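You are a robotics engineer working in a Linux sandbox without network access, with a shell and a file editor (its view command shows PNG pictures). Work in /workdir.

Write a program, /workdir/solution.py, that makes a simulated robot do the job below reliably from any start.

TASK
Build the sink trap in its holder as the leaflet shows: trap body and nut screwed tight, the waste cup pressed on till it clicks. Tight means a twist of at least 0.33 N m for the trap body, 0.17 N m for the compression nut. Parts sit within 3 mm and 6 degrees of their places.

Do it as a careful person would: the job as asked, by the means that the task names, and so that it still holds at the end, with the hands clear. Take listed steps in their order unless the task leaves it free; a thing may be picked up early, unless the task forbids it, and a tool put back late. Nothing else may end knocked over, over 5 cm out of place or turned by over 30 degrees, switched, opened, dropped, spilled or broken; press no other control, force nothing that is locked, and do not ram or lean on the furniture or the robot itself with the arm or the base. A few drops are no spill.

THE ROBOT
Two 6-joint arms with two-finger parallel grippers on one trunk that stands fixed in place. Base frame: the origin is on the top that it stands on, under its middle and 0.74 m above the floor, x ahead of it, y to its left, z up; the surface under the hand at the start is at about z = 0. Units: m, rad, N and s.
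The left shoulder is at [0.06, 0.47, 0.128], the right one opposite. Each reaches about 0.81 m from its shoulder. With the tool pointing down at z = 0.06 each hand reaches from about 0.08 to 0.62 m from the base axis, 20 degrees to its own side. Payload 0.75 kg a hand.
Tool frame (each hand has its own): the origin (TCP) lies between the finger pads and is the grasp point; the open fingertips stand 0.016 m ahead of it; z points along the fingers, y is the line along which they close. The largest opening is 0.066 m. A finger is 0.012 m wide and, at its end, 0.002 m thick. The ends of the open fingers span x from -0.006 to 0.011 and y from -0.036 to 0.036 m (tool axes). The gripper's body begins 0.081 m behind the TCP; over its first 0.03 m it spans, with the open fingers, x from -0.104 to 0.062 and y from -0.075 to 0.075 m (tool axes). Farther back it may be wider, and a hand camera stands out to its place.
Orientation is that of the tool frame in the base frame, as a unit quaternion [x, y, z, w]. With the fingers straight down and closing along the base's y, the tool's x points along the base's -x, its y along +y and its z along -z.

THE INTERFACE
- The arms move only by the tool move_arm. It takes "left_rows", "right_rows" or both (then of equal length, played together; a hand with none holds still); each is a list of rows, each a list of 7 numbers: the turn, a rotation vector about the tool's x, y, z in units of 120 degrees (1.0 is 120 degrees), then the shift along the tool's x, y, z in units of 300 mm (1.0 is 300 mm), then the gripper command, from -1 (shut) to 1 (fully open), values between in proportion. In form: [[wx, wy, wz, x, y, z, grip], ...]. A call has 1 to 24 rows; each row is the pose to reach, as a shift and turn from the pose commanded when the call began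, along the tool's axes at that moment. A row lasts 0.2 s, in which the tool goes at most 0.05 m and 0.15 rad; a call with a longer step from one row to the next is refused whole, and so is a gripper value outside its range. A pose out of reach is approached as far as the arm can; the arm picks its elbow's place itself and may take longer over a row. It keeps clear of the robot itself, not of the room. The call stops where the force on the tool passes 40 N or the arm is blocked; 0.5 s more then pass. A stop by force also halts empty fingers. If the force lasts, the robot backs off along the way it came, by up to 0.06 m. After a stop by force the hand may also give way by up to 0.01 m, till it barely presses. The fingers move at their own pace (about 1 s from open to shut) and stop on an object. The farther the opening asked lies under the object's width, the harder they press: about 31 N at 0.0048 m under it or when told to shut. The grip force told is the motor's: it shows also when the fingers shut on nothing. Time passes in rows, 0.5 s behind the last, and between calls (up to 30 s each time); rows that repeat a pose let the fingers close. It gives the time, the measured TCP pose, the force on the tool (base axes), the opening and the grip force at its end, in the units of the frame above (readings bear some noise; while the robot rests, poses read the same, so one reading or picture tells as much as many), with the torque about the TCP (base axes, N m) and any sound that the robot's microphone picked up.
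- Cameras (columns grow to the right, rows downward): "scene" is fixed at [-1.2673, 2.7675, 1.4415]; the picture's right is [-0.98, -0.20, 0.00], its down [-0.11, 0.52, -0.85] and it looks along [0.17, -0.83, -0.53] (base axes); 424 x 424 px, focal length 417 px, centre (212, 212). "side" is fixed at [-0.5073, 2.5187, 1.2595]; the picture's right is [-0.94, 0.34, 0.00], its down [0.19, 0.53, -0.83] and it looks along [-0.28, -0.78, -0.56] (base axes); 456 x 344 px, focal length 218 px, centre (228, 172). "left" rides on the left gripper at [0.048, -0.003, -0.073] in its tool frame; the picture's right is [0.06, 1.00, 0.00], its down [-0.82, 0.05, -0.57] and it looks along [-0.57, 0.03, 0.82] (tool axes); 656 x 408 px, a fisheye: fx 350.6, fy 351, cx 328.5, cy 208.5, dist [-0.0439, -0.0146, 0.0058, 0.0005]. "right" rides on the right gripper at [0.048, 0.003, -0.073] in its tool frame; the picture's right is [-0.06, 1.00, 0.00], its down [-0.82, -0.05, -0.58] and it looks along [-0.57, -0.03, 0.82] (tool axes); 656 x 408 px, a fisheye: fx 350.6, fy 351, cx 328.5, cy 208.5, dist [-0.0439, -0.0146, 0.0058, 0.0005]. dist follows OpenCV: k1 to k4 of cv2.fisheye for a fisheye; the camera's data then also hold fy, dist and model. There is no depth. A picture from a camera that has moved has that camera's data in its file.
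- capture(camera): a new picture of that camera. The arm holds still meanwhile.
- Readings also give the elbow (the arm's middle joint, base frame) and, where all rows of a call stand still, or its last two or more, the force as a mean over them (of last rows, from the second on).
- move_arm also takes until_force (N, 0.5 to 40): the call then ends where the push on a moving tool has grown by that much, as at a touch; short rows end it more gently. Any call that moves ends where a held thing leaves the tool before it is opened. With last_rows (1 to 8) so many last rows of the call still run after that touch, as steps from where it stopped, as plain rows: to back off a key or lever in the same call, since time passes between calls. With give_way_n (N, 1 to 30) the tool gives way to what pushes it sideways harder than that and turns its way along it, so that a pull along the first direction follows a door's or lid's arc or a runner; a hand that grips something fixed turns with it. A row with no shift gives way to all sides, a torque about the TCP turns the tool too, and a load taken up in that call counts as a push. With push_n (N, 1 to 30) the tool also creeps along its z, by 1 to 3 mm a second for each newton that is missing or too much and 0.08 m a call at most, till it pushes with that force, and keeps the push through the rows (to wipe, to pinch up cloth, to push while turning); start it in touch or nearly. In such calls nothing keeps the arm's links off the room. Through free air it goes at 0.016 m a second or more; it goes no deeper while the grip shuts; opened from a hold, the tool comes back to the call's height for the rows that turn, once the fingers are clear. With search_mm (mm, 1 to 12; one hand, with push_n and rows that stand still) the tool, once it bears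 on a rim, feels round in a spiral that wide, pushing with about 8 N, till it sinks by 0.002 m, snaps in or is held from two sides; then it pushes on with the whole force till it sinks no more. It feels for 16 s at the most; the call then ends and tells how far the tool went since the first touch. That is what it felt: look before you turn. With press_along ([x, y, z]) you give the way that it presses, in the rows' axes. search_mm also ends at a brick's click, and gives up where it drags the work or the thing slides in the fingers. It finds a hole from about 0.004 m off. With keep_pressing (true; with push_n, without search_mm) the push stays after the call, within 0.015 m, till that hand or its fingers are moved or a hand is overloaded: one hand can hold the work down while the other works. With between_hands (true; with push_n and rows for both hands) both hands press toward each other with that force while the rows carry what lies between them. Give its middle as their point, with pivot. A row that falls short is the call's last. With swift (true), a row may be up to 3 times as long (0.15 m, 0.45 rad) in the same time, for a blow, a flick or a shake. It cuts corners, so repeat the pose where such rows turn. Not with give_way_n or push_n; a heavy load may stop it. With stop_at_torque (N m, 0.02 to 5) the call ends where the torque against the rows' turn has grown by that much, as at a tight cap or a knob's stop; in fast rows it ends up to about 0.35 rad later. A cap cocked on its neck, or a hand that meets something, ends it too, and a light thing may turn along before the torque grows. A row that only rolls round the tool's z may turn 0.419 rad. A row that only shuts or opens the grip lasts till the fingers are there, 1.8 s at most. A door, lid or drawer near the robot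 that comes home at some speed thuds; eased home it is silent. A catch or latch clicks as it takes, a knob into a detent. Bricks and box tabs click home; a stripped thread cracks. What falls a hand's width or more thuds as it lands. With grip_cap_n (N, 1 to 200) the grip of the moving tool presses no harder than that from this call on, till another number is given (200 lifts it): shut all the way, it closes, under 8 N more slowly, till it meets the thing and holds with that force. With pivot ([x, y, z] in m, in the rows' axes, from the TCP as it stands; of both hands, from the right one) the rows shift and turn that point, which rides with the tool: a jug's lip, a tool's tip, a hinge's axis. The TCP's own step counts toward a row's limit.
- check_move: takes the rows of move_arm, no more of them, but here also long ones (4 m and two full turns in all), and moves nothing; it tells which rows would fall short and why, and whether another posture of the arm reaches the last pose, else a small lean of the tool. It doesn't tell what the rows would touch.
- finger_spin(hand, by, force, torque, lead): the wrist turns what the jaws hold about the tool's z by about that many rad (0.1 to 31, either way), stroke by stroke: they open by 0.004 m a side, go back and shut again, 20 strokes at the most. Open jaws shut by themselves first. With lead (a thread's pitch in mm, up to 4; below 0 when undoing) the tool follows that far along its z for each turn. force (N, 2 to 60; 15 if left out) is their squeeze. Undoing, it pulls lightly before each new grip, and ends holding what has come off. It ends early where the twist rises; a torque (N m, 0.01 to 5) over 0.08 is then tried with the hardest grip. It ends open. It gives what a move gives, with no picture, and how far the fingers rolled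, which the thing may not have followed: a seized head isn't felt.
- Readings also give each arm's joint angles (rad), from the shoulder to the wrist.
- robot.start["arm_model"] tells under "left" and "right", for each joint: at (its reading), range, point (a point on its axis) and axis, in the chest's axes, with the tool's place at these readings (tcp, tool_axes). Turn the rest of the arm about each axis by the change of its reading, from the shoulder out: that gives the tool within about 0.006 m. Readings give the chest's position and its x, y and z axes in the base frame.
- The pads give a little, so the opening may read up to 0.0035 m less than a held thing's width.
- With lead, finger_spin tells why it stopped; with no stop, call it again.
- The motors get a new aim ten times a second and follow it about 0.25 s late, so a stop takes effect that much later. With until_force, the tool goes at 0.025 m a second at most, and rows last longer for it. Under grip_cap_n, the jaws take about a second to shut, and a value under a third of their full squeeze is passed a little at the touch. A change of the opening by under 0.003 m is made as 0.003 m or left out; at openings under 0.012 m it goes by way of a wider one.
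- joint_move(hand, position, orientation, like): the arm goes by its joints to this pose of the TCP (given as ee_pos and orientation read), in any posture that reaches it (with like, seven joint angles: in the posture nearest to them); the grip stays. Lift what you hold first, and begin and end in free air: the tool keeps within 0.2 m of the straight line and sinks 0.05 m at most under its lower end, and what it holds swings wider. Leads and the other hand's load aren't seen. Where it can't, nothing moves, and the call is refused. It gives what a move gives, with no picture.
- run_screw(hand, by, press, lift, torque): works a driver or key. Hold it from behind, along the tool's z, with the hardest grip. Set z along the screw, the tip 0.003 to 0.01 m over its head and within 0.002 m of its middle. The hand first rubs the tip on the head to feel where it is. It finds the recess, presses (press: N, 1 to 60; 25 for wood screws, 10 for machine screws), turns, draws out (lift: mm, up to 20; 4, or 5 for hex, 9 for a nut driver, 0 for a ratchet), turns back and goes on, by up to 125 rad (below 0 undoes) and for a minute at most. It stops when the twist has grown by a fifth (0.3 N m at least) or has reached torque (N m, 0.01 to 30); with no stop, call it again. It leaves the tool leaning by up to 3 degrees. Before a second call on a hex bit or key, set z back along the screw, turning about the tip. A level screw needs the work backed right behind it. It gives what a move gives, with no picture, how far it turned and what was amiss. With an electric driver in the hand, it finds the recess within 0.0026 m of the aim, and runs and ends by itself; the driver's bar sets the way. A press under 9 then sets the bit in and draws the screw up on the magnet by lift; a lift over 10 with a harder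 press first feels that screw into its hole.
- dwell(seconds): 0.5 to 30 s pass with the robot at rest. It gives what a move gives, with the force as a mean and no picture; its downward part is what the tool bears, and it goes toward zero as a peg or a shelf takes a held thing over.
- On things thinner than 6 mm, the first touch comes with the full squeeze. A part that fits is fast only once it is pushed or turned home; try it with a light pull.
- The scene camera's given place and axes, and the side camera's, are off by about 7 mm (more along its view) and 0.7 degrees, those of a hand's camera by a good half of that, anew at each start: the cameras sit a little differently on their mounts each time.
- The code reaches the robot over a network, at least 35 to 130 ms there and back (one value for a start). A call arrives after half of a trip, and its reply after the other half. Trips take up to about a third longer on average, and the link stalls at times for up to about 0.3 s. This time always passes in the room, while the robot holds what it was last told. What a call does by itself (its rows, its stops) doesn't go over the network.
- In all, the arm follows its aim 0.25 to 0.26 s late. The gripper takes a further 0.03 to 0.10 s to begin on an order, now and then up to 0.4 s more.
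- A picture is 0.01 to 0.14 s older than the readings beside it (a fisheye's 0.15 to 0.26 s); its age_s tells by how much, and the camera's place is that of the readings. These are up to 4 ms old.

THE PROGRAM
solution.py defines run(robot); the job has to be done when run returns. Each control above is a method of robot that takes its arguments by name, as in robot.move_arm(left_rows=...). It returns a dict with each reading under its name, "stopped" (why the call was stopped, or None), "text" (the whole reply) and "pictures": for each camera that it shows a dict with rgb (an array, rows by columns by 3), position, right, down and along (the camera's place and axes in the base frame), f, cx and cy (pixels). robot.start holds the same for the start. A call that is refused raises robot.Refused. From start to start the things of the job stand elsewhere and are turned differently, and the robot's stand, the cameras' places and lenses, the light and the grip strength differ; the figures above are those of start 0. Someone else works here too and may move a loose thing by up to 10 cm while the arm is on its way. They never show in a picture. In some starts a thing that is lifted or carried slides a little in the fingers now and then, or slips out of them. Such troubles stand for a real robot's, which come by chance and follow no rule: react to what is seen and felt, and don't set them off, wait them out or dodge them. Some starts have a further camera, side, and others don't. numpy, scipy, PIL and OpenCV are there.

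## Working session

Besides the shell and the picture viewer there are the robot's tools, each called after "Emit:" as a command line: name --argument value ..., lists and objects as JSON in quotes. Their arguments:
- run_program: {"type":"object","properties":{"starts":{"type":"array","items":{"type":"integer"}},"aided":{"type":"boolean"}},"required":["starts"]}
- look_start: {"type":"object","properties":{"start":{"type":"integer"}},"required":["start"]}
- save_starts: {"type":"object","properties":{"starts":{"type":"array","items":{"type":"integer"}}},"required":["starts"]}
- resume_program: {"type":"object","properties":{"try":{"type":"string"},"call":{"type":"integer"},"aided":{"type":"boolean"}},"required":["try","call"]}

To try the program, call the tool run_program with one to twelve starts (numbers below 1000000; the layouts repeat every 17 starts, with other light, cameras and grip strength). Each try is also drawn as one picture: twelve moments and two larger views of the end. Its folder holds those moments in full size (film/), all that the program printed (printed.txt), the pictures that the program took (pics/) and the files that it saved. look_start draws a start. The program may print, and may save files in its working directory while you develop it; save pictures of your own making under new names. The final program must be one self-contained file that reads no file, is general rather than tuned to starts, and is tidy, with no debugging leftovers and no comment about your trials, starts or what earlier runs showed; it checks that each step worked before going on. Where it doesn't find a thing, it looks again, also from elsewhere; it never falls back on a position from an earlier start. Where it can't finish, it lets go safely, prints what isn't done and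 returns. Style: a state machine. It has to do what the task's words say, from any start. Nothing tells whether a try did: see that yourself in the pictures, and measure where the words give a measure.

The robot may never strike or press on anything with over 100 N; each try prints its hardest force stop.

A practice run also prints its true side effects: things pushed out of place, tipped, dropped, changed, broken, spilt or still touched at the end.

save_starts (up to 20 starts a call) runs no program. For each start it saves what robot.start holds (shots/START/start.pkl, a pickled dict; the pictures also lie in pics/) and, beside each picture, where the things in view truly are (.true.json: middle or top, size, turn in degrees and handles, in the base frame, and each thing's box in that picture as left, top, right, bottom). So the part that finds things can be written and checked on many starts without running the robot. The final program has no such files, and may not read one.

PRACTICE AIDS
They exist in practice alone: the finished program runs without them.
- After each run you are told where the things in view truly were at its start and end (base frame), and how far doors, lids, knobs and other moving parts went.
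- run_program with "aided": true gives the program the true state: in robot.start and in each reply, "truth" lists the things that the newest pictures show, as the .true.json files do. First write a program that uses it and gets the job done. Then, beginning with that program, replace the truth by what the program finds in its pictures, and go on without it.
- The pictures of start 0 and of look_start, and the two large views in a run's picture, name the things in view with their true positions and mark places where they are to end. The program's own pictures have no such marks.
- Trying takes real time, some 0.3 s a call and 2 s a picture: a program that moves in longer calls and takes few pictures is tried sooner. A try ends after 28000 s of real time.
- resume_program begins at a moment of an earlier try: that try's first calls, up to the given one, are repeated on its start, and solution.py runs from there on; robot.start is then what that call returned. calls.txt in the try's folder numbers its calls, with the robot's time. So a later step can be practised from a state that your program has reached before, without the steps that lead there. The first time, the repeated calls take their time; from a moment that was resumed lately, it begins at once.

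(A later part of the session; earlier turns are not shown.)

```bash
cd /workdir; cat src/00_head.py src/10_arm.py src/50_plan.py
```

```text
"""Builds the sink trap in its holder, part by part, in the leaflet's order.

The hands' readings are off by several degrees, so the robot first calibrates
both arms on the things in front of it.  Each part then passes through the
states of `Builder`: it is found, gripped, measured in the hand, set in its
place, screwed or pressed home, and checked in a new picture.

Lengths are in m and angles in rad, except in the tables of shapes (mm).
"""
from collections import Counter
from copy import copy
from dataclasses import dataclass
from itertools import product

import cv2
import numpy as np
from scipy.optimize import least_squares
from scipy.spatial.transform import Rotation

MM = 0.001
DEG = np.pi / 180
UP = np.array([0.0, 0.0, 1.0])


class Setback(Exception):
    """A step did not work; the state machine decides how to go on."""


# ---------------------------------------------------------------- geometry

def turn(vector):
    return cv2.Rodrigues(np.asarray(vector, float))[0]


def turn_vector(matrix):
    return Rotation.from_matrix(matrix).as_rotvec()


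def about_z(angle):
    return turn([0, 0, angle])


def about_y(angle):
    return turn([0, angle, 0])


def wrap(angle, period=2 * np.pi):
    return (angle + period / 2) % period - period / 2


def norm(vectors):
    return np.linalg.norm(vectors, axis=-1)


def apart(points, other):
    """The distance as seen from above."""
    return np.hypot(points[..., 0] - float(other[0]), points[..., 1] - float(other[1]))


def unit(vectors):
    return vectors / (norm(vectors)[..., None] + 1e-12)


def heading(vector):
    return np.arctan2(vector[1], vector[0])


class Pose:
    """A frame with origin p and axes R (as columns)."""

    def __init__(self, p=(0, 0, 0), R=None):
        self.p = np.array(p, float)
        self.R = np.eye(3) if R is None else R

    def __mul__(self, other):
        return Pose(self.p + self.R @ other.p, self.R @ other.R)

    def inverse(self):
        return Pose(-self.p @ self.R, self.R.T)

    def outward(self, points):
        return points @ self.R.T + self.p

    def inward(self, points):
        return (points - self.p) @ self.R

    def shifted(self, shift):
        return Pose(self.p + shift, self.R)

    def raised(self, height):
        return self.shifted(height * UP)

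    def nudged(self, twist):
        """Shifted by twist[:3] and turned about its origin by twist[3:]."""
        return Pose(self.p + twist[:3], turn(twist[3:]) @ self.R)

    def twist_from(self, other):
        return np.r_[self.p - other.p, turn_vector(self.R @ other.R.T)]

    def swung(self, angle, centre):
        """Turned about the vertical through centre."""
        R = about_z(angle)
        return Pose(centre + R @ (self.p - centre), R @ self.R)

    @property
    def yaw(self):
        return heading(self.R[:, 0])

    @property
    def tilt(self):
        return np.arccos(np.clip(self.R[2, 2], -1, 1))


def hand_axes(yaw, lean):
    """Fingers down, then leaning toward the heading yaw, where the camera looks too."""
    return about_z(yaw) @ about_y(np.pi - lean)


# -------------------------------------------------------------------- arms

UPPER_ARM = np.array([0.0595, 0.0, 0.3])
FOREARM = 0.3
HAND = 0.1998
REACH = 0.601
WIDEST = 0.066
JOINT_LOW = np.array([-2.9, -0.9, 0.25, -2.9, 0.25, -2.85])
JOINT_HIGH = np.array([2.9, 1.19, 3.0, 2.9, 2.05, 2.85])
JOINT_DRAG = np.array([0.07, 0.55, 0.25, 0.1, 0.07, 0.07]) * DEG     # how far friction keeps a joint behind
SHOULDER_SLIP = 1.1 * DEG
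STIFFNESS = 250     # N m per rad, of shoulder and elbow
TOUCH = 9.0         # N; a push that friction alone does not explain
LAST_DROP = 0.01    # the end of a way down, which has to be straight
FINGERTIPS = np.array([0, 0, 0.016])
TIP_CORNERS = np.array([(-1.2, 0, 15.9), (8.6, 0, 15.9)]) * MM
FINGER_POINTS = np.array([(x, side * y, z) for side in (1, -1) for x, y, z in (
    (4, 2, 16), (14, 14, -12), (-11, 4, -12), (24, 35, -35), (-20, 6, -35), (24, 42, -60))]) * MM
HAND_POINTS = np.array([(x, y, z) for x in (-104, -70, -35, 0, 30, 62) for y in (-75, -38, 0, 38, 75)
                        for z in (-81, -125)] + [(55, y, -68) for y in (-20, 20)]
                       + [(x, 0, z) for x in (-45, 45) for z in (-160, -200)]) * MM


def stated_camera(picture):
    return Pose(picture["position"], turn(turn_vector(np.c_[picture["right"], picture["down"], picture["along"]])))


class Arm:
    """One arm.  Poses going in and out are true ones; `errors` links them to the readings.

    errors holds the joints' zeros, the twist of the arm's foot and that of the camera's mount.
    """

    SPREAD = np.r_[np.array([1.5, 1, 1, 3, 3, 3]) * DEG, [9 * MM] * 3, [0.3 * DEG] * 3,
                   [0.2 * MM] * 3, [0.2 * DEG] * 3]

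    def __init__(self, robot, name):
        self.robot = robot
        self.name = name
        model = robot.start["arm_model"][name]
        self.shoulder = np.add(model["point"][1], robot.start["chest position"])
        self.sense = np.sign(model["axis"][0][2])
        self.side = np.sign(self.shoulder[1])
        self.errors = np.zeros(18)
        self.reply = robot.start
        self.command = self.reading
        self.drag = np.zeros(6)
        self.opening = WIDEST
        self.clicks = 0
        self.stated_mount = self.reading.inverse() * stated_camera(robot.start["pictures"][name])
        self.seen_mount = self.stated_mount

    def read(self, what):
        return np.array(self.reply[f"{self.name}_{what}"], float)

    @property
    def reading(self):
        return Pose(self.read("ee_pos"), Rotation.from_quat(self.read("orientation")).as_matrix())

    @property
    def joints(self):
        return np.delete(self.read("joint angles"), 2)

    @property
    def gap(self):
        return float(self.read("finger_gap"))

    @property
    def pose(self):
        return self.true_pose(self.reading, self.joints, self.errors)

    @property
    def mount(self):
        return self.mount_for(self.errors)

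    def mount_for(self, errors):
        return Pose().nudged(errors[12:]) * self.seen_mount

    def forward(self, q):
        upper = about_z(self.sense * q[0]) @ about_y(q[1])
        fore = upper @ about_y(q[2])
        hand = fore @ about_z(self.sense * q[3]) @ about_y(q[4]) @ about_z(self.sense * q[5])
        return Pose(self.shoulder + upper @ UPPER_ARM + FOREARM * fore[:, 2] + HAND * hand[:, 2], hand)

    def backward(self, pose):
        """Joint angles for a pose; the arm is stretched toward one that is too far."""
        wrist = pose.p - HAND * pose.R[:, 2] - self.shoulder
        upper, crank = norm(UPPER_ARM), np.arctan2(UPPER_ARM[0], UPPER_ARM[2])
        cosine = (wrist @ wrist - upper ** 2 - FOREARM ** 2) / (2 * upper * FOREARM)
        bend = np.arccos(np.clip(cosine, -1, 0.99))
        lift = (np.arctan2(norm(wrist[:2]), wrist[2]) - crank
                - np.arctan2(FOREARM * np.sin(bend), upper + FOREARM * np.cos(bend)))
        rest = (about_z(heading(wrist)) @ about_y(lift + bend + crank)).T @ pose.R
        return np.array([self.sense * heading(wrist), lift, bend + crank,
                         self.sense * heading(rest[:, 2]), np.arccos(np.clip(rest[2, 2], -1, 1)),
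                         self.sense * np.arctan2(rest[2, 1], -rest[2, 0])])

    def foot(self, errors):
        return Pose(self.shoulder).nudged(errors[6:12]) * Pose(-self.shoulder)

    def true_pose(self, reading, joints, errors):
        slip = self.forward(joints + errors[:6]).twist_from(self.forward(joints))
        return self.foot(errors) * reading.nudged(slip)

    def joints_for(self, pose):
        return self.backward(self.foot(self.errors).inverse() * pose) - self.errors[:6]

    def reading_for(self, pose):
        return self.forward(self.joints_for(pose))

    def bearing(self, point):
        return heading(point - self.shoulder)

    def leeway(self, pose):
        """How far the hand is from meeting the arm's foot, and the elbow from standing out sideways over it."""
        q = self.joints_for(pose)
        overhang = self.side * UPPER_ARM[2] * np.sin(q[1]) * np.sin(self.sense * q[0])
        points = pose.outward(np.vstack([HAND_POINTS, FINGER_POINTS])) - self.shoulder
        return min(0.11 - overhang, np.maximum(norm(points[:, :2]), points[:, 2]).min() - 0.08)

    def reaches(self, pose, spare=0.002):
        q = self.joints_for(pose)
        reading = self.forward(q)
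        wrist = reading.p - HAND * reading.R[:, 2] - self.shoulder
        return bool(norm(wrist) < REACH - spare and norm(wrist[:2]) > 0.1
                    and np.all(q > JOINT_LOW) and np.all(q < JOINT_HIGH) and self.leeway(pose) > 0)

    def leanings(self, pose):
        """Those leanings of the pose about the fingertips that are in reach, the least first."""
        tips = Pose(pose.outward(FINGERTIPS), about_z(self.bearing(pose.p)))
        return filter(self.reaches, (tips * Pose(R=about_y(lean * DEG)) * tips.inverse() * pose
                                     for lean in sorted(range(-30, 31), key=abs)))

    def confirms(self, pose):
        """Asks the robot about a pose near the arm's own foot, with a little to spare."""
        if self.leeway(pose) > 0.04:
            return True
        nearer = self.reading_for(pose.shifted(0.006 * unit(self.shoulder - pose.p)))
        return "body" not in self.robot.check_move(**self.rows([nearer]))["text"]

    def within_reach(self, pose):
        for leant in filter(self.confirms, self.leanings(pose)):
            return leant
        raise Setback("out of reach")

    def rows(self, commands):
        steps = [self.command.inverse() * command for command in commands]
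        grip = np.clip(2 * self.opening / WIDEST - 1, -1, 1)
        return {f"{self.name}_rows": [np.r_[turn_vector(step.R) / (120 * DEG), step.p / 0.3, grip].tolist()
                                      for step in steps]}

    def play(self, commands, **options):
        """Runs commanded poses as rows; returns why the arm stopped, or None."""
        for first in range(0, len(commands), 24):
            batch = commands[first:first + 24]
            self.reply = self.robot.move_arm(**self.rows(batch), **options)
            text, short = self.reply["text"], self.reading.twist_from(batch[-1])
            self.clicks += "snap" in text or "click" in text
            if self.reply["stopped"] or ("out of reach" in text and norm(short[:3]) + 0.1 * norm(short[3:]) > 0.02):
                self.command, self.drag = self.reading, np.zeros(6)
                return self.reply["stopped"] or "out of reach"
            for change in np.diff([self.backward(command) for command in [self.command] + batch], axis=0):
                self.drag = np.clip(self.drag + change, -JOINT_DRAG, JOINT_DRAG)
            self.command = batch[-1]
        return None

    def path(self, start, end, stride):
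        """Readings from one to another, with all joints turning evenly."""
        first, last = self.backward(start), self.backward(end)
        probes = [self.forward(q) for q in np.linspace(first, last, 9)]
        twists = np.array([after.twist_from(before) for before, after in zip(probes, probes[1:])])
        count = int(8 * max(norm(twists[:, :3]).max() / stride, norm(twists[:, 3:]).max() / 0.135)) + 1
        return [self.forward(q) for q in np.linspace(first, last, count + 1)[1:]]

    def go(self, *poses, stride=0.035, rest=0):
        """Moves through free air by way of the poses."""
        commands = [self.command]
        for pose in poses:
            commands += self.path(commands[-1], self.reading_for(pose), stride)
        stopped = self.play(commands[1:] + commands[-1:] * rest)
        if stopped:
            raise Setback(stopped)

    def rise(self, height, rest=0):
        poses = map(self.pose.raised, np.linspace(0, height, int(height / 0.012) + 2)[1:])
        self.go(*map(self.within_reach, poses), rest=rest)

    def aimed_at(self, point, distance, yaw, lean):
        """The pose from which the camera has the point in the middle of its picture."""
        axes, mount = hand_axes(yaw, lean), self.mount
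        return Pose(point - axes @ (mount.p + distance * mount.R[:, 2]), axes)

    def slopes(self, frame):
        """The twist of a frame that rides on the tool, for a turn of each joint."""
        q = self.joints
        return np.array([(self.forward(q + nudge) * frame).twist_from(self.forward(q) * frame)
                         for nudge in 1e-5 * np.eye(6)]) / 1e-5

    def bend(self, change):
        """Changes the commanded joint angles."""
        stopped = self.play(self.path(self.command, self.forward(self.backward(self.command) + change), 0.035))
        if stopped:
            raise Setback(stopped)

    def step(self, goal, frame, sink, gain, fine=False):
        """Lowers the command by sink and corrects it sideways toward the goal of a frame that rides on the tool.

        The shoulder sticks and slips by millimetres, so fine steps leave it at rest where the elbow can stand in.
        """
        twist = goal.twist_from(self.pose * frame) * gain * np.array([1, 1, 0, 0.6, 0.6, 1])
        twist[2] = -sink
        q, weights = self.joints, np.array([1, 1, 1, 0.03, 0.03, 0.1])
        fine = fine and q[1] + q[2] < 135 * DEG
        slopes = np.diag([1, not fine, 1, 1, 1, 1]) @ self.slopes(frame) * weights
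        change = np.linalg.solve(slopes @ slopes.T + 1e-6 * np.eye(6), slopes @ (twist * weights))
        slack = (np.sign(change) * JOINT_DRAG - self.drag) * np.minimum(abs(change) / (0.1 * DEG), 1)
        if fine:
            slack[1] = -self.drag[1]
        self.bend(change + slack)
        return (self.pose * frame).p - goal.p

    @property
    def push(self):
        return self.read("wrist_force")[2]

    def lower(self, goal, frame=Pose(), stride=3 * MM, gain=0.6, exact=False, until=0.5 * MM):
        """Sinks stepwise to the goal; returns the height left where it is held up before."""
        heights = [(self.pose * frame).p[2] - goal.p[2]]
        while heights[-1] > until and self.push < TOUCH:
            fine = exact and heights[-1] < SHOULDER_SLIP * norm(goal.p - self.shoulder)
            heights.append(self.step(goal, frame, np.clip(0.6 * heights[-1], 0.7 * MM, stride), gain, fine)[2])
            if len(heights) > 12 and heights[-12] - heights[-1] < 0.5 * MM:
                break
        return heights[-1]

    def descend(self, goal, exact=True):
        """Lowers the empty hand to the goal, leaning on the way where the reach asks for it."""
        for height in np.arange(LAST_DROP, self.pose.p[2] - goal.p[2], LAST_DROP)[::-1]:
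            self.lower(self.within_reach(goal.raised(height + 0.004)).raised(-0.004), stride=5 * MM, until=0.004)
        return self.lower(goal, stride=4 * MM, exact=exact)

    def settle(self, goal, frame=Pose(), within=1.2 * MM):
        """Makes up the last millimetres to the goal."""
        miss = (self.pose * frame).p - goal.p
        for _ in range(10):
            if (norm(miss[:2]) > within or abs(miss[2]) > 1.2 * MM) and (self.push < TOUCH or miss[2] < 0):
                miss = self.step(goal, frame, 0.6 * miss[2], 0.5, fine=True)

    def lift(self, height, frame=Pose()):
        """Rises stepwise, so that the joints' friction does not drag the hand aside."""
        goal = (self.pose * frame).raised(height)
        for _ in range(40):
            if self.step(goal, frame, -2.5 * MM, 0.7)[2] >= 0:
                return
        raise Setback("the hand does not rise")

    def bear_down(self, force):
        """Adds to the joints' torques till the hand presses straight down with the force, sinks in or hears a click."""
        depth, clicks = self.pose.p[2] - 0.012, self.clicks
        for _ in range(25):
            if self.push < force and self.pose.p[2] > depth and self.clicks == clicks:
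                self.bend(-2 * self.slopes(Pose())[:, 2] / STIFFNESS)

    def ease_off(self):
        """Takes the command back to where the hand stands."""
        self.play(self.path(self.command, self.reading, 0.01))

    def roll(self, angle, pace=20 * DEG, **options):
        """Rolls the wrist alone; above 0 is clockwise as seen from over it."""
        angles = np.linspace(0, angle, int(abs(angle) / pace - 0.01) + 2)[1:]
        return self.play([self.command * Pose(R=about_z(part)) for part in angles], **options)

    def grip(self, opening, force=200):
        self.opening = opening
        self.play([self.command] * 2, grip_cap_n=force)

    def look(self, close_up=True):
        return View(self, self.robot.capture(camera=self.name)["pictures"][self.name], close_up)


# ---------------------------------------------------------------- planning

@dataclass
class Step:
    """One picture of the leaflet.  Lengths are in mm; heights are those of the part's foot over the table."""

    shape: Shape
    onto: Shape         # the part whose rim it has to meet
    entry: float        # the height at which it meets that rim
    rest: float         # the height to which it sinks by its weight
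    seat: float         # the height at which it ends
    width: float        # between the fingers
    tips: float         # the fingertips over its foot
    squeeze: float      # N
    wall: float = 0     # the radius at which a ring is pinched
    torque: float = 0   # N m, if it is screwed
    ledge: tuple = ()   # where the fingertips press or turn it home: their gap, and their height over its foot
    press: float = 12   # N, the most with which they bear down then

    @property
    def opening(self):
        return min(WIDEST, (self.width + 12) * MM)


STEPS = [
    Step(BOWL, HOLDER, entry=39, rest=25, seat=25, width=58, tips=27, squeeze=25),
    Step(CATCHER, BOWL, entry=87, rest=41, seat=41, width=13, tips=47, squeeze=20),
    Step(BOWL_SEAL, BOWL, entry=87, rest=71, seat=71, width=4, tips=1.7, squeeze=15, wall=26.3, ledge=(51, 5)),
    Step(BODY, BOWL, entry=87, rest=82, seat=76, width=41, tips=55, squeeze=25, ledge=(58, 8), press=15,
         torque=0.47),
    Step(PIPE, BODY, entry=144, rest=114, seat=114, width=32, tips=45, squeeze=20),
    Step(PIPE_SEAL, PIPE, entry=187, rest=144, seat=144, width=4, tips=4, squeeze=15, wall=18.4, ledge=(35, 8)),
    Step(THRUST_RING, PIPE, entry=187, rest=179, seat=152, width=41, tips=-1, squeeze=15, ledge=(35, 5)),
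    Step(NUT, PIPE, entry=187, rest=140, seat=134, width=52, tips=7, squeeze=25, ledge=(52, 9), torque=0.28),
    Step(CUP, PIPE, entry=187, rest=174, seat=171, width=58, tips=19, squeeze=25, ledge=(28, 21), press=36),
    Step(STRAINER, CUP, entry=210, rest=192, seat=192, width=13, tips=20, squeeze=20),
]
SURVEY = [(0.27, 0.28, 0, -15), (0.30, 0.40, -60, -15), (0.30, 0.24, 70, -20), (0.24, 0.24, 100, -15),
          (0.28, 0.25, -90, 0), (0.22, 0.10, -20, -10)]     # x, y, yaw and lean of the left hand
HOVER = 0.02        # how far over a rim a part or the fingertips wait for a last look


def tips_at(point, yaw, lean, aside=0.0):
    """The hand's pose with the lowest edge of its fingertips at the point, or so far aside of it."""
    axes = hand_axes(yaw, lean)
    return Pose(point - axes @ [(2 + 8 * np.sin(lean)) * MM, aside, 16 * MM], axes)


def clearance(pose, opening, places, but=None, load=np.zeros((0, 3))):
    """The distance of the hand and its load from the parts, the mast and the ground beyond the parts.

    That ground is kept clear of for the leaflet and whatever else stands there.
    """
    hand = pose.outward(HAND_POINTS)
    fingers = FINGER_POINTS + np.sign(FINGER_POINTS) * [0, opening / 2, 0]
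    points = np.vstack([hand, pose.outward(fingers), pose.outward(load)])
    feet = np.array([place.p for place in places.values()] + [[0.33, -0.3, 0]])
    x, y, z = points.T
    gaps = [hand[:, 2] - 0.008,
            np.maximum(feet[:, 0].max() + 0.07 + 0.35 * z - x, z - 0.28),
            np.maximum(y - feet[:, 1].min() + 0.07, z - 0.085),
            np.hypot(x - 0.03, y) - 0.06]
    for shape, place in places.items():
        if shape is not but:
            gaps.append(np.maximum(apart(points, place.p) - shape.radius, z - place.p[2] - shape.height))
    return np.concatenate(gaps).min()


def survey_poses(arm):
    poses = (Pose([x, arm.side * y, 0.2], hand_axes(arm.side * yaw * DEG, lean * DEG)) for x, y, yaw, lean in SURVEY)
    return list(filter(arm.reaches, poses))


def plan_view(arm, point, distance, swing, places):
    """A free pose that has the point in view, from as near that distance and side as can be, or None."""
    options = sorted((abs(lean - 15) + abs(more) + 500 * farther, lean, swing + more, distance + farther)
                     for lean in range(-30, 50, 5) for more in np.sign(swing) * np.array([0, 25, 50, 75, -20, -45])
                     for farther in (0, 0.04, 0.08, 0.14))
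    poses = (arm.aimed_at(point, far, arm.bearing(point) + angle * DEG, lean * DEG) for _, lean, angle, far in options)
    free = (pose for pose in poses if arm.reaches(pose, 0.003) and clearance(pose, WIDEST, places) > 0.02)
    return next(filter(arm.confirms, free), None)


def plan_grasp(arms, step, places):
    """The arm and the grasp with which the part can be both picked up and set, leaning as little as can be."""
    point = places[step.shape].p + step.tips * MM * UP
    above = np.r_[places[step.onto].p[:2], (step.entry + step.tips) * MM + HOVER + 0.01]
    options = []
    for arm in (arm for arm in arms if arm.side * point[1] > -0.1):
        for lean, aside in product(np.arange(0, 51, 5) * DEG, {step.wall * MM, -step.wall * MM}):
            if not arm.reaches(tips_at(above, arm.bearing(above), lean, aside), 0.003):
                continue
            for swing in np.arange(-135, 136, 15) * DEG:
                grasp = tips_at(point, arm.bearing(point) + swing, lean, aside)
                room = min(clearance(grasp, step.opening, places, step.shape), arm.leeway(grasp) + 0.015)
                if room > 0 and arm.reaches(grasp, 0.01) and arm.reaches(grasp.raised(LAST_DROP)):
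                    across_rest = 3 * abs(grasp.R[0, 1]) ** 4 if step.shape in RINGS else 0
                    options.append((lean + 0.1 * abs(swing) + 40 * max(0.025 - room, 0) + across_rest, arm, grasp))
    for _, arm, grasp in sorted(options, key=lambda option: option[0]):
        if arm.confirms(grasp) and arm.confirms(grasp.raised(LAST_DROP)):
            return arm, grasp
    raise Setback("no free grasp is in reach")


def plan_stroke(arms, point, places, sweeps, yaw=None):
    """The arm, its pose with the fingertips astride the point, and the widest sweep by which it can roll from there.

    Where a yaw is given, the fingers close across it.
    """
    loose = {shape: place for shape, place in places.items() if shape is HOLDER or apart(place.p, point) > 0.02}
    options = []
    for arm in arms:
        bearing = arm.bearing(point)
        upright = next(arm.leanings(Pose(point + FINGERTIPS + LAST_DROP * UP, hand_axes(bearing, 0))), None)
        for sweep in np.array(sweeps if upright else []) * DEG:
            rolls = np.arange(-90, 91, 30) * DEG - sweep / 2 if yaw is None else wrap(bearing - yaw + np.r_[0, np.pi])
            for roll in rolls:
                poses = [upright * Pose(R=about_z(roll + angle)) for angle in np.linspace(0, sweep, 9)]
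                room = min(clearance(pose.raised(-LAST_DROP), WIDEST, loose) for pose in poses)
                if room > -0.015 and all(map(arm.reaches, poses)):
                    cost = norm(point - arm.shoulder) - 20 * upright.tilt - 0.3 * sweep + 0.1 * abs(roll + sweep / 2)
                    options.append((cost - 100 * min(room, 0), arm, poses[0].raised(-LAST_DROP), sweep))
    if not options:
        raise Setback("the trap is out of reach")
    return min(options, key=lambda option: option[0])[1:]
```

```bash
cd /workdir; cat src/60_builder.py
```

```text
# ----------------------------------------------------------- state machine

RETRY_SHIFTS = np.array([(0, 0, 0), (0, 0, 0), (2.5, 0, 0), (-2.5, 0, 0), (0, 2.5, 0), (0, -2.5, 0)]) * MM
PITCH = 3 * MM
NOTCH = 1.2 * DEG
PATIENCE = 8    # visits to one state with one part


class Builder:
    """Each state is a method that returns the next state's name or raises a Setback."""

    def __init__(self, robot):
        self.robot = robot
        self.arms = [Arm(robot, name) for name in ("left", "right")]
        self.places = {}        # where each thing was last seen
        self.done = 0           # steps of the leaflet
        self.visits = Counter()     # to each state in this step
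        self.snug = self.fastened = False
        self.grasp = None
        self.held = None        # the part in the tool's frame
        self.goal = None        # the part as it meets the rim

    def run(self, state="survey"):
        while state:
            self.visits[state] += 1
            try:
                state = getattr(self, state)() if self.visits[state] <= PATIENCE else "give_up"
            except (Setback, self.robot.Refused) as setback:
                print(f"{self.step.shape.name}, {state}: {setback}")
                state = None if state == "give_up" else "recover"
        if self.done < len(STEPS):
            print("Not done:", ", ".join(step.shape.name for step in STEPS[self.done:]))

    @property
    def step(self):
        return STEPS[min(self.done, len(STEPS) - 1)]

    @property
    def stack(self):
        return [HOLDER] + [step.shape for step in STEPS[:self.done]]

    def on_axis(self, height):
        return np.r_[self.places[self.step.onto].p[:2], height * MM]

    # Moving and looking.

    def travel(self, goal, rest=2):
        """Takes the hand up, across and down, as low as clears everything on the way."""
        arm, ends = self.arm, (self.arm.pose, goal)
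        carried = self.step.shape if self.held else None
        load = self.held.outward(carried.edges[::9, 0]) if carried else np.zeros((0, 3))

        def room(pose):
            return min(clearance(pose, arm.opening, self.places, carried, load), 3 * arm.leeway(pose) + 0.015)

        def lack(pose):
            wanted = min(HOVER, *(free + 0.3 * norm(pose.p - end.p) for end, free in zip(ends, rooms)))
            return max(wanted - 0.005 - room(pose), 0)

        rooms, corners, ways = [room(end) for end in ends], ends, []
        for height in max(end.p[2] for end in ends) + np.arange(0, 0.2, 0.02):
            corners = [next(arm.leanings(end.raised(height - end.p[2])), last) for end, last in zip(ends, corners)]
            readings = arm.path(*map(arm.reading_for, corners), stride=0.02)
            ways.append((max(lack(arm.true_pose(pose, arm.backward(pose), arm.errors)) for pose in readings), corners))
            if not ways[-1][0]:
                break
        least = min(short for short, _ in ways)
        tr('TIGHTWAY', np.r_[least, rooms] / MM) if least > .003 else 0
        if least > HOVER:
            raise Setback("there is no free way")
        arm.go(*next(corners for short, corners in ways if short < least + 0.002), goal, rest=rest)

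    def park(self):
        self.travel(Pose([0.3, self.arm.side * 0.37, 0.2], hand_axes(-self.arm.side * 0.5, 0)), rest=0)

    def use(self, arm):
        if arm is not self.arm:
            self.park()
            self.arm = arm

    def use_nearest(self, point):
        self.use(min(self.arms, key=lambda arm: norm(point - arm.shoulder)))

    def look_at(self, point, distance, close_up=True):
        views = []
        for swing in (-28, 28):
            pose = plan_view(self.arm, point, distance, swing + 7 * (self.visits["recover"] % 3), self.places)
            if pose:
                self.travel(pose)
                views.append(self.arm.look(close_up))
        return views

    def holding(self):
        return self.held is not None and self.arm.gap > 0.3 * self.step.width * MM

    def close(self, width, squeeze):
        self.arm.grip(0, squeeze)
        if abs(self.arm.gap / MM - width + 1) > min(3.5, width / 2):
            raise Setback("the fingers did not close on it")

    def measure(self):
        """Looks at the part in the hand."""
        if not self.holding():
            raise Setback("the hand is empty")
        view, hand = self.arm.look(), self.arm.pose.inverse()
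        found = find_in_hand(view, self.step.shape, self.held, [(shape, hand * self.places[shape]) for shape in self.stack])
        tr('held', self.arm.gap, round(found.support, 2), found.pose.twist_from(self.held) / doubt(1, 1, 1, 1))
        if found.support > 0.35 and found.count > 20:
            self.held = found.pose
        return view

    def sight(self):
        """Measures the part in the hand and the rim under it in one picture."""
        step, view = self.step, self.measure()
        place, rim = self.places[step.onto], self.on_axis(step.entry)
        screens = [(shape, self.places[shape]) for shape in self.stack if shape is not step.onto]
        found = seek([view], step.onto, place, 4, 0, screens=screens + [(step.shape, self.arm.pose * self.held)])
        ray, shift = unit(rim - view.camera.p), found.pose.p - place.p
        shift -= ray * (shift @ ray)
        tr('target', round(found.support, 2), found.count, shift / MM)
        if found.support > 0.5 and found.count > 45:
            self.goal = Pose(rim + shift, self.goal.R)

    @property
    def miss(self):
        return (self.arm.pose * self.held).p - self.goal.p

    @property
    def headroom(self):
        """The height of the tool at which the fingertips are clear of the trap."""
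        return max(self.step.entry * MM, self.step.rest * MM + self.step.shape.height) + FINGERTIPS[2] + HOVER

    def straddle(self, height, opening, sweeps, yaw=None):
        """Brings the fingers over the trap; returns their pose at that height on its axis, and a free sweep."""
        point = np.r_[self.places[self.step.onto if self.step.shape in RINGS else self.step.shape].p[:2], height]
        arm, pose, sweep = plan_stroke(self.arms, point, self.places, sweeps, yaw)
        tr('straddle', arm.name, round(180 - pose.tilt / DEG), round(sweep / DEG), round(arm.joints_for(pose)[5] / DEG))
        self.use(arm)
        over = arm.within_reach(pose.raised(self.headroom - pose.p[2]))
        arm.opening = opening
        self.travel(over, rest=1)
        arm.settle(over)
        return pose, sweep

    def withdraw(self):
        """Lifts the open fingers clear of the trap."""
        arm = self.arm
        arm.lift(0.02 if arm.reaches(arm.pose.raised(0.03)) else 0.004)
        arm.rise(max(self.headroom - arm.pose.p[2], 0.005))
        arm.opening = WIDEST

    # The states.

    def survey(self):
        """Looks over the table with both hands and calibrates them."""
        for arm in self.arms:
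            arm.go(survey_poses(arm)[0])
        views = []
        for arm in self.arms:
            for pose in survey_poses(arm):
                arm.go(pose, rest=2)
                views.append(arm.look(close_up=False))
            spots, scores = max((search([view], HOLDER, TABLE_MIDDLE, 0.3, 0, 2 * MM) for view in views[-2:]),
                                key=lambda result: result[1].max())
            holder = spots[np.argmax(scores)] + HOLDER.crown
            for swing, least_lean, distance in ((-50, 0, 0.2), (0, 25, 0.27), (50, 0, 0.2), (0, -15, 0.17)):
                poses = [arm.aimed_at(holder, distance, arm.bearing(holder) + swing * DEG, lean * DEG)
                         for lean in range(least_lean, 50, 5)]
                poses = [pose.raised(max(0.12 - pose.p[2], 0)) for pose in poses]
                for pose in [pose for pose in poses if arm.reaches(pose, 0.005)][:1]:
                    arm.go(pose, rest=2)
                    views.append(arm.look(close_up=False))
            self.arm = arm
            self.park()
        self.places = calibrate(self.arms, views)
        return "locate"

    def locate(self):
        """Takes a close look at where the next part was last seen."""
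        shape = self.step.shape
        if shape not in self.places:
            return "search"
        place = self.places[shape]
        self.use_nearest(place.p)
        views = self.look_at(place.p + shape.height / 2 * UP, 0.18)
        screens = neighbours(shape, place, self.places)
        found = seek(views, shape, place, 5, 5, screens=screens)
        found = seek(views, shape, best_turn(views, shape, found.pose, screens), 1, 1, screens=screens)
        tr('locate', round(found.support, 2), found.count, found.pose.twist_from(place) / doubt(1, 1, 1, 1), round(found.pose.yaw / DEG))
        if found.support < 0.45:
            return "search"
        self.places[shape] = found.pose
        return "pick"

    def search(self):
        """Looks for a missing part all over the table."""
        shape = self.step.shape
        last = self.places.pop(shape, Pose(TABLE_MIDDLE)).p
        views = []
        for arm in sorted(self.arms, key=lambda arm: norm(last - arm.shoulder)):
            self.use(arm)
            for pose in survey_poses(arm):
                if clearance(pose, WIDEST, self.places) > HOVER:
                    self.travel(pose)
                    views.append(arm.look(close_up=False))
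            found = find(views, shape, TABLE_MIDDLE, TABLE_SPAN, self.places, (0, 4, 12, 25))
            tr('search', found and (round(found.support, 2), found.pose.p / MM))
            if found:
                self.places[shape] = found.pose
                return "locate"
        return "give_up"

    def pick(self):
        step, shape = self.step, self.step.shape
        arm, grasp = plan_grasp(self.arms, step, self.places)
        self.use(arm)
        rise = shape.height - step.tips * MM + HOVER
        self.travel(arm.within_reach(grasp.shifted(grasp.R[:, 2] * rise / grasp.R[2, 2])))
        views = [arm.look()]
        found = seek(views, shape, self.places[shape], 5, 0)
        if found.support < 0.45:
            found = seek(views, shape, self.places[shape], 8, 6)
        shift = found.pose.p - self.places[shape].p
        tr('pick', arm.name, 'lean', round(180 - grasp.tilt / DEG), round(found.support, 2), found.count, shift / MM)
        if found.support < 0.37:
            raise Setback("it is no longer there")
        self.grasp, place = grasp.shifted(shift), self.places[shape].shifted(shift)
        arm.opening = step.opening
        arm.go(arm.within_reach(self.grasp.raised(rise - 0.005)))
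        if arm.descend(self.grasp) > 3 * MM:
            raise Setback("the fingers met something")
        self.close(step.width, step.squeeze)
        self.held = arm.pose.inverse() * place
        self.snug = self.fastened = False
        arm.lift(0.008, self.held)
        arm.rise(HOVER, rest=2)
        self.measure()
        return "carry"

    def carry(self):
        """Brings the part over the trap, upright, and the bowl with its flats along the holder's."""
        step, arm = self.step, self.arm
        entry = self.on_axis(step.entry)
        yaw = arm.bearing(entry) + np.pi / 2 - heading(self.held.R[1])
        if step.shape is BOWL:
            yaw += wrap(self.places[HOLDER].yaw - yaw, BOWL.period)
        self.goal = Pose(entry, about_z(yaw))
        self.travel(self.goal.raised(HOVER + 0.01) * self.held.inverse(), rest=0)
        arm.go(self.goal.raised(HOVER) * self.held.inverse(), rest=1)
        return "align"

    def align(self):
        step, arm = self.step, self.arm
        self.sight()
        if step.wall:
            return "centre"
        shift = RETRY_SHIFTS[self.visits["insert"] % len(RETRY_SHIFTS)]
        self.goal = self.goal.shifted(about_z(arm.bearing(self.goal.p)) @ shift)
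        arm.settle(self.goal.raised(max(self.miss[2], 0.008)), self.held)
        return "insert"

    def centre(self):
        """Centres a pinched ring on the rim, as low as can be with the fingertips still clear of it."""
        arm = self.arm
        for attempt in range(5):
            depth = self.held.inward(TIP_CORNERS)[:, 2].min()
            arm.lower(self.goal.raised(2 * MM), self.held, stride=2.5 * MM, exact=True, until=MM)
            arm.settle(self.goal.raised(self.miss[2]), self.held, within=0.5 * MM)
            arm.lower(self.goal.raised(MM - depth), self.held, stride=MM, exact=True, until=MM)
            self.sight()
            spare = arm.pose.outward(TIP_CORNERS)[:, 2].min() - self.goal.p[2]
            tr('miss', self.miss / MM, round(spare / MM, 1), arm.push)
            if norm(self.miss[:2]) < (1 + 0.3 * attempt) * MM and 0.5 * MM < spare < 4 * MM:
                return "release"
            arm.lift(2 * MM - self.miss[2], self.held)
        raise Setback("it does not come over the rim")

    def insert(self):
        """Lowers the part into its place, twisting it to and fro if it sticks."""
        step, arm = self.step, self.arm
        rest = self.goal.raised((step.rest - step.entry) * MM)
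        for listener in self.arms:
            listener.clicks = 0
        arm.lower(self.goal.raised(MM), self.held, stride=2.5 * MM)
        left = arm.lower(rest, self.held, gain=0.25)
        for angle in (5, -5, 10, -10, 15, -15):
            if left < 3 * MM:
                break
            for _ in range(4):
                arm.step(Pose((arm.pose * self.held).p, about_z(angle * DEG) @ rest.R), self.held, 0, 0.35)
            left = arm.lower(Pose(rest.p, about_z((arm.pose * self.held).yaw)), self.held, gain=0.25)
            tr('twist', angle, round(left / MM, 1))
        self.measure()
        tr('miss', ((arm.pose * self.held).p - rest.p) / MM)
        if (arm.pose * self.held).p[2] > rest.p[2] + 3.5 * MM:
            raise Setback("it missed the rim")
        return "release"

    def release(self):
        self.arm.grip(self.step.opening)
        self.held = None
        self.places[self.step.shape] = Pose(self.on_axis(self.step.rest), self.goal.R)
        self.withdraw()
        return "inspect"

    def inspect(self):
        """Looks whether the part sits in its place, and decides what it still needs."""
        step, shape = self.step, self.step.shape
        seat = Pose(self.on_axis(step.seat), self.goal.R)
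        views = self.look_at(np.r_[seat.p[:2], max(seat.p[2] + shape.height, step.entry * MM)], 0.17)
        screens = [(other, self.places[other]) for other in self.stack]
        found = seek(views, shape, seat.raised(4 * MM), 4, 8, screens=screens)
        found = seek(views, shape, best_turn(views, shape, found.pose, screens), 2, 2, tilt=3, screens=screens)
        off = found.pose.p - seat.p
        tr('inspect', round(found.support, 2), found.count, off / MM, round(found.pose.tilt / DEG, 1), round(found.pose.yaw / DEG))
        seen = found.support > (0.55 if shape in RINGS else 0.35) and norm(off[:2]) < 6 * MM
        seated = seen and off[2] < 2.5 * MM and found.pose.tilt < 6 * DEG
        if shape in RINGS and not seated:
            hung = seek_askew(views, shape, self.on_axis(step.entry - 6), (15, 30, 45, 60), 10, 6, screens)
            tr('hung', round(hung.support, 2), round(hung.pose.tilt / DEG))
            if hung.support > 0.45 and hung.pose.outward(shape.edges[:, 0])[:, 2].max() > (step.entry + 2) * MM:
                self.places[shape] = hung.pose
                return "unhook"
            if seen or hung.support > 0.45 or not self.visits["press"]:
                return "press"
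        if not seen:
            return "search"
        self.places[shape] = Pose(found.pose.outward(shape.crown) - shape.crown, about_z(found.pose.yaw))
        if step.torque and not self.snug:
            return "screw"
        if step.torque and seated and not self.fastened:
            return "tighten"
        if shape is CUP and not self.fastened:
            return "press"
        if not seated:
            self.snug = self.fastened = False
            raise Setback("it is not home")
        self.done += 1
        self.visits.clear()
        return "locate" if self.done < len(STEPS) else "finish"

    def unhook(self):
        """With one fingertip, pushes the high side of a ring that hangs on the rim outward, then presses on it."""
        step, ring = self.step, self.places[self.step.shape]
        outward, neck = -unit(ring.R[:, 2] * [1, 1, 0]), -step.shape.marks[1][0] * MM
        gap = 0.036 if step.onto is BOWL else 0     # astride the catcher's stem
        pose, _ = self.straddle(step.entry * MM, gap, (0,), heading(outward) + 90 * DEG)
        arm, tip = self.arm, Pose(TIP_CORNERS.mean(axis=0) + [0, np.sign(outward @ pose.R[:, 1]) * gap / 2, 0])
        axis = Pose(self.on_axis(step.entry + 1.5 + 5 * abs(pose.R[2, 0])), pose.R)
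        inside = (ring.outward(step.shape.height * UP) - axis.p) @ outward + neck * np.cos(ring.tilt) - 0.011
        over = axis.shifted(inside * outward).raised(0.025)
        arm.go(arm.within_reach(over * tip.inverse()))
        arm.descend(axis.shifted(inside * outward) * tip.inverse())
        for radius in np.r_[np.arange(inside, neck - 3 * MM, 4 * MM), neck - 2 * MM, neck - 6 * MM]:
            arm.settle(axis.shifted(radius * outward), tip)
        arm.lift(0.011, tip)
        edge = axis.shifted((neck - 1.3 * MM) * outward)
        arm.settle(edge.raised(0.011), tip, within=0.6 * MM)
        arm.lower(edge, tip, stride=2 * MM, exact=True)
        self.withdraw()
        return "inspect"

    def screw(self):
        """Runs the part down its thread in strokes, with a light grip, till it is snug."""
        step, foot = self.step, self.places[self.step.shape].p[2]
        pose, sweep = self.straddle(foot + (step.tips + 2) * MM, step.opening, (144, 96))
        arm, way = self.arm, max(foot - step.seat * MM, 0)
        arm.descend(pose)
        for sunk in np.arange(0, way + 1.5 * PITCH, PITCH * sweep / (2 * np.pi)):
            arm.settle(pose.raised(-min(sunk, way)))
            start = arm.backward(arm.command)[5]
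            self.close(step.width, 10)
            stopped = arm.roll(sweep, pace=6 * DEG, stop_at_torque=0.12)
            tr('stroke', (arm.pose.p - pose.raised(-min(sunk, way)).p) / MM, round(arm.joints[5] / DEG), arm.push, arm.read("wrist_torque")[2], arm.gap)
            arm.grip(step.opening)
            if stopped:
                break
            arm.roll(arm.sense * (start - arm.backward(arm.command)[5]))
        self.snug = True
        self.withdraw()
        return "inspect"

    def tighten(self):
        """Turns the part on by degrees with the hardest grip, bearing down so that the holder stays put."""
        step, place = self.step, self.places[self.step.shape]
        width, height = step.ledge
        outlet = place.yaw if step.shape.period else None
        pose, sweep = self.straddle((step.seat + height) * MM, WIDEST, (45, 30), outlet)
        arm, twists = self.arm, [0.0, 0.0]
        if arm.descend(pose) > 4 * MM:
            raise Setback("the fingers met something")
        self.close(width, 200)
        tr('hard', arm.read("grasp_force"), arm.gap, (arm.pose.p - pose.p) / MM)
        arm.bear_down(step.press)
        while min(twists[-2:]) < step.torque and len(twists) * NOTCH < sweep:
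            arm.roll(NOTCH if twists[-1] < step.torque else 0)
            twists.append(arm.read("wrist_torque")[2])
            tr('tighten', 0, 0, '%d/%d' % (100 * twists[-1], arm.push))
        tr('turned', (arm.pose.twist_from(pose) / doubt(1, 1, 1, 1))[[0, 1, 2, 5]], arm.gap, arm.read("wrist_force"))
        self.fastened = self.snug = min(twists[-2:]) >= step.torque
        arm.ease_off()
        arm.grip(WIDEST)
        self.withdraw()
        if not self.fastened:
            raise Setback("it is not tight yet")
        return "inspect"

    def press(self):
        """Presses the part home with the fingertips; the cup has to click."""
        step = self.step
        gap, height = step.ledge
        pose, _ = self.straddle((step.seat + height) * MM, gap * MM, (0,))
        left = self.arm.descend(pose, exact=False)
        if not any(arm.clicks for arm in self.arms):
            self.arm.bear_down(step.press)
        tr('press', round(left / MM, 1), (self.arm.pose.p - pose.p) / MM, self.arm.read("wrist_force"))
        self.fastened = any(arm.clicks for arm in self.arms) or step.shape is not CUP
        self.arm.ease_off()
        self.withdraw()
        if not self.fastened:
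            raise Setback("it did not click")
        return "inspect"

    def recover(self):
        """Gets the hand clear after a setback and takes the step up again where it stands."""
        arm, shape = self.arm, self.step.shape
        if not self.places:
            return "survey"
        if self.holding():
            arm.lift(0.012, self.held)
            self.measure()
            return "carry"
        if self.held:
            self.places[shape], self.held = Pose((arm.pose * self.held).p * [1, 1, 0]), None
        arm.grip(max(arm.opening, self.step.opening))
        arm.rise(0.04)
        arm.opening = WIDEST
        on_trap = shape in self.places and apart(self.places[shape].p, self.on_axis(0)) < 0.02
        return "inspect" if on_trap else "locate"

    def give_up(self):
        """Puts back what the hand holds."""
        if self.holding():
            home = self.places[self.step.shape]
            self.travel(home.raised(HOVER) * self.held.inverse())
            self.arm.lower(home, self.held)
        self.arm.grip(max(self.arm.opening, self.step.opening))
        self.held = None
        self.arm.rise(0.04)
        self.park()

    def finish(self):
        self.park()
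        print("The sink trap is built.")


def run(robot):
    Builder(robot).run()
```

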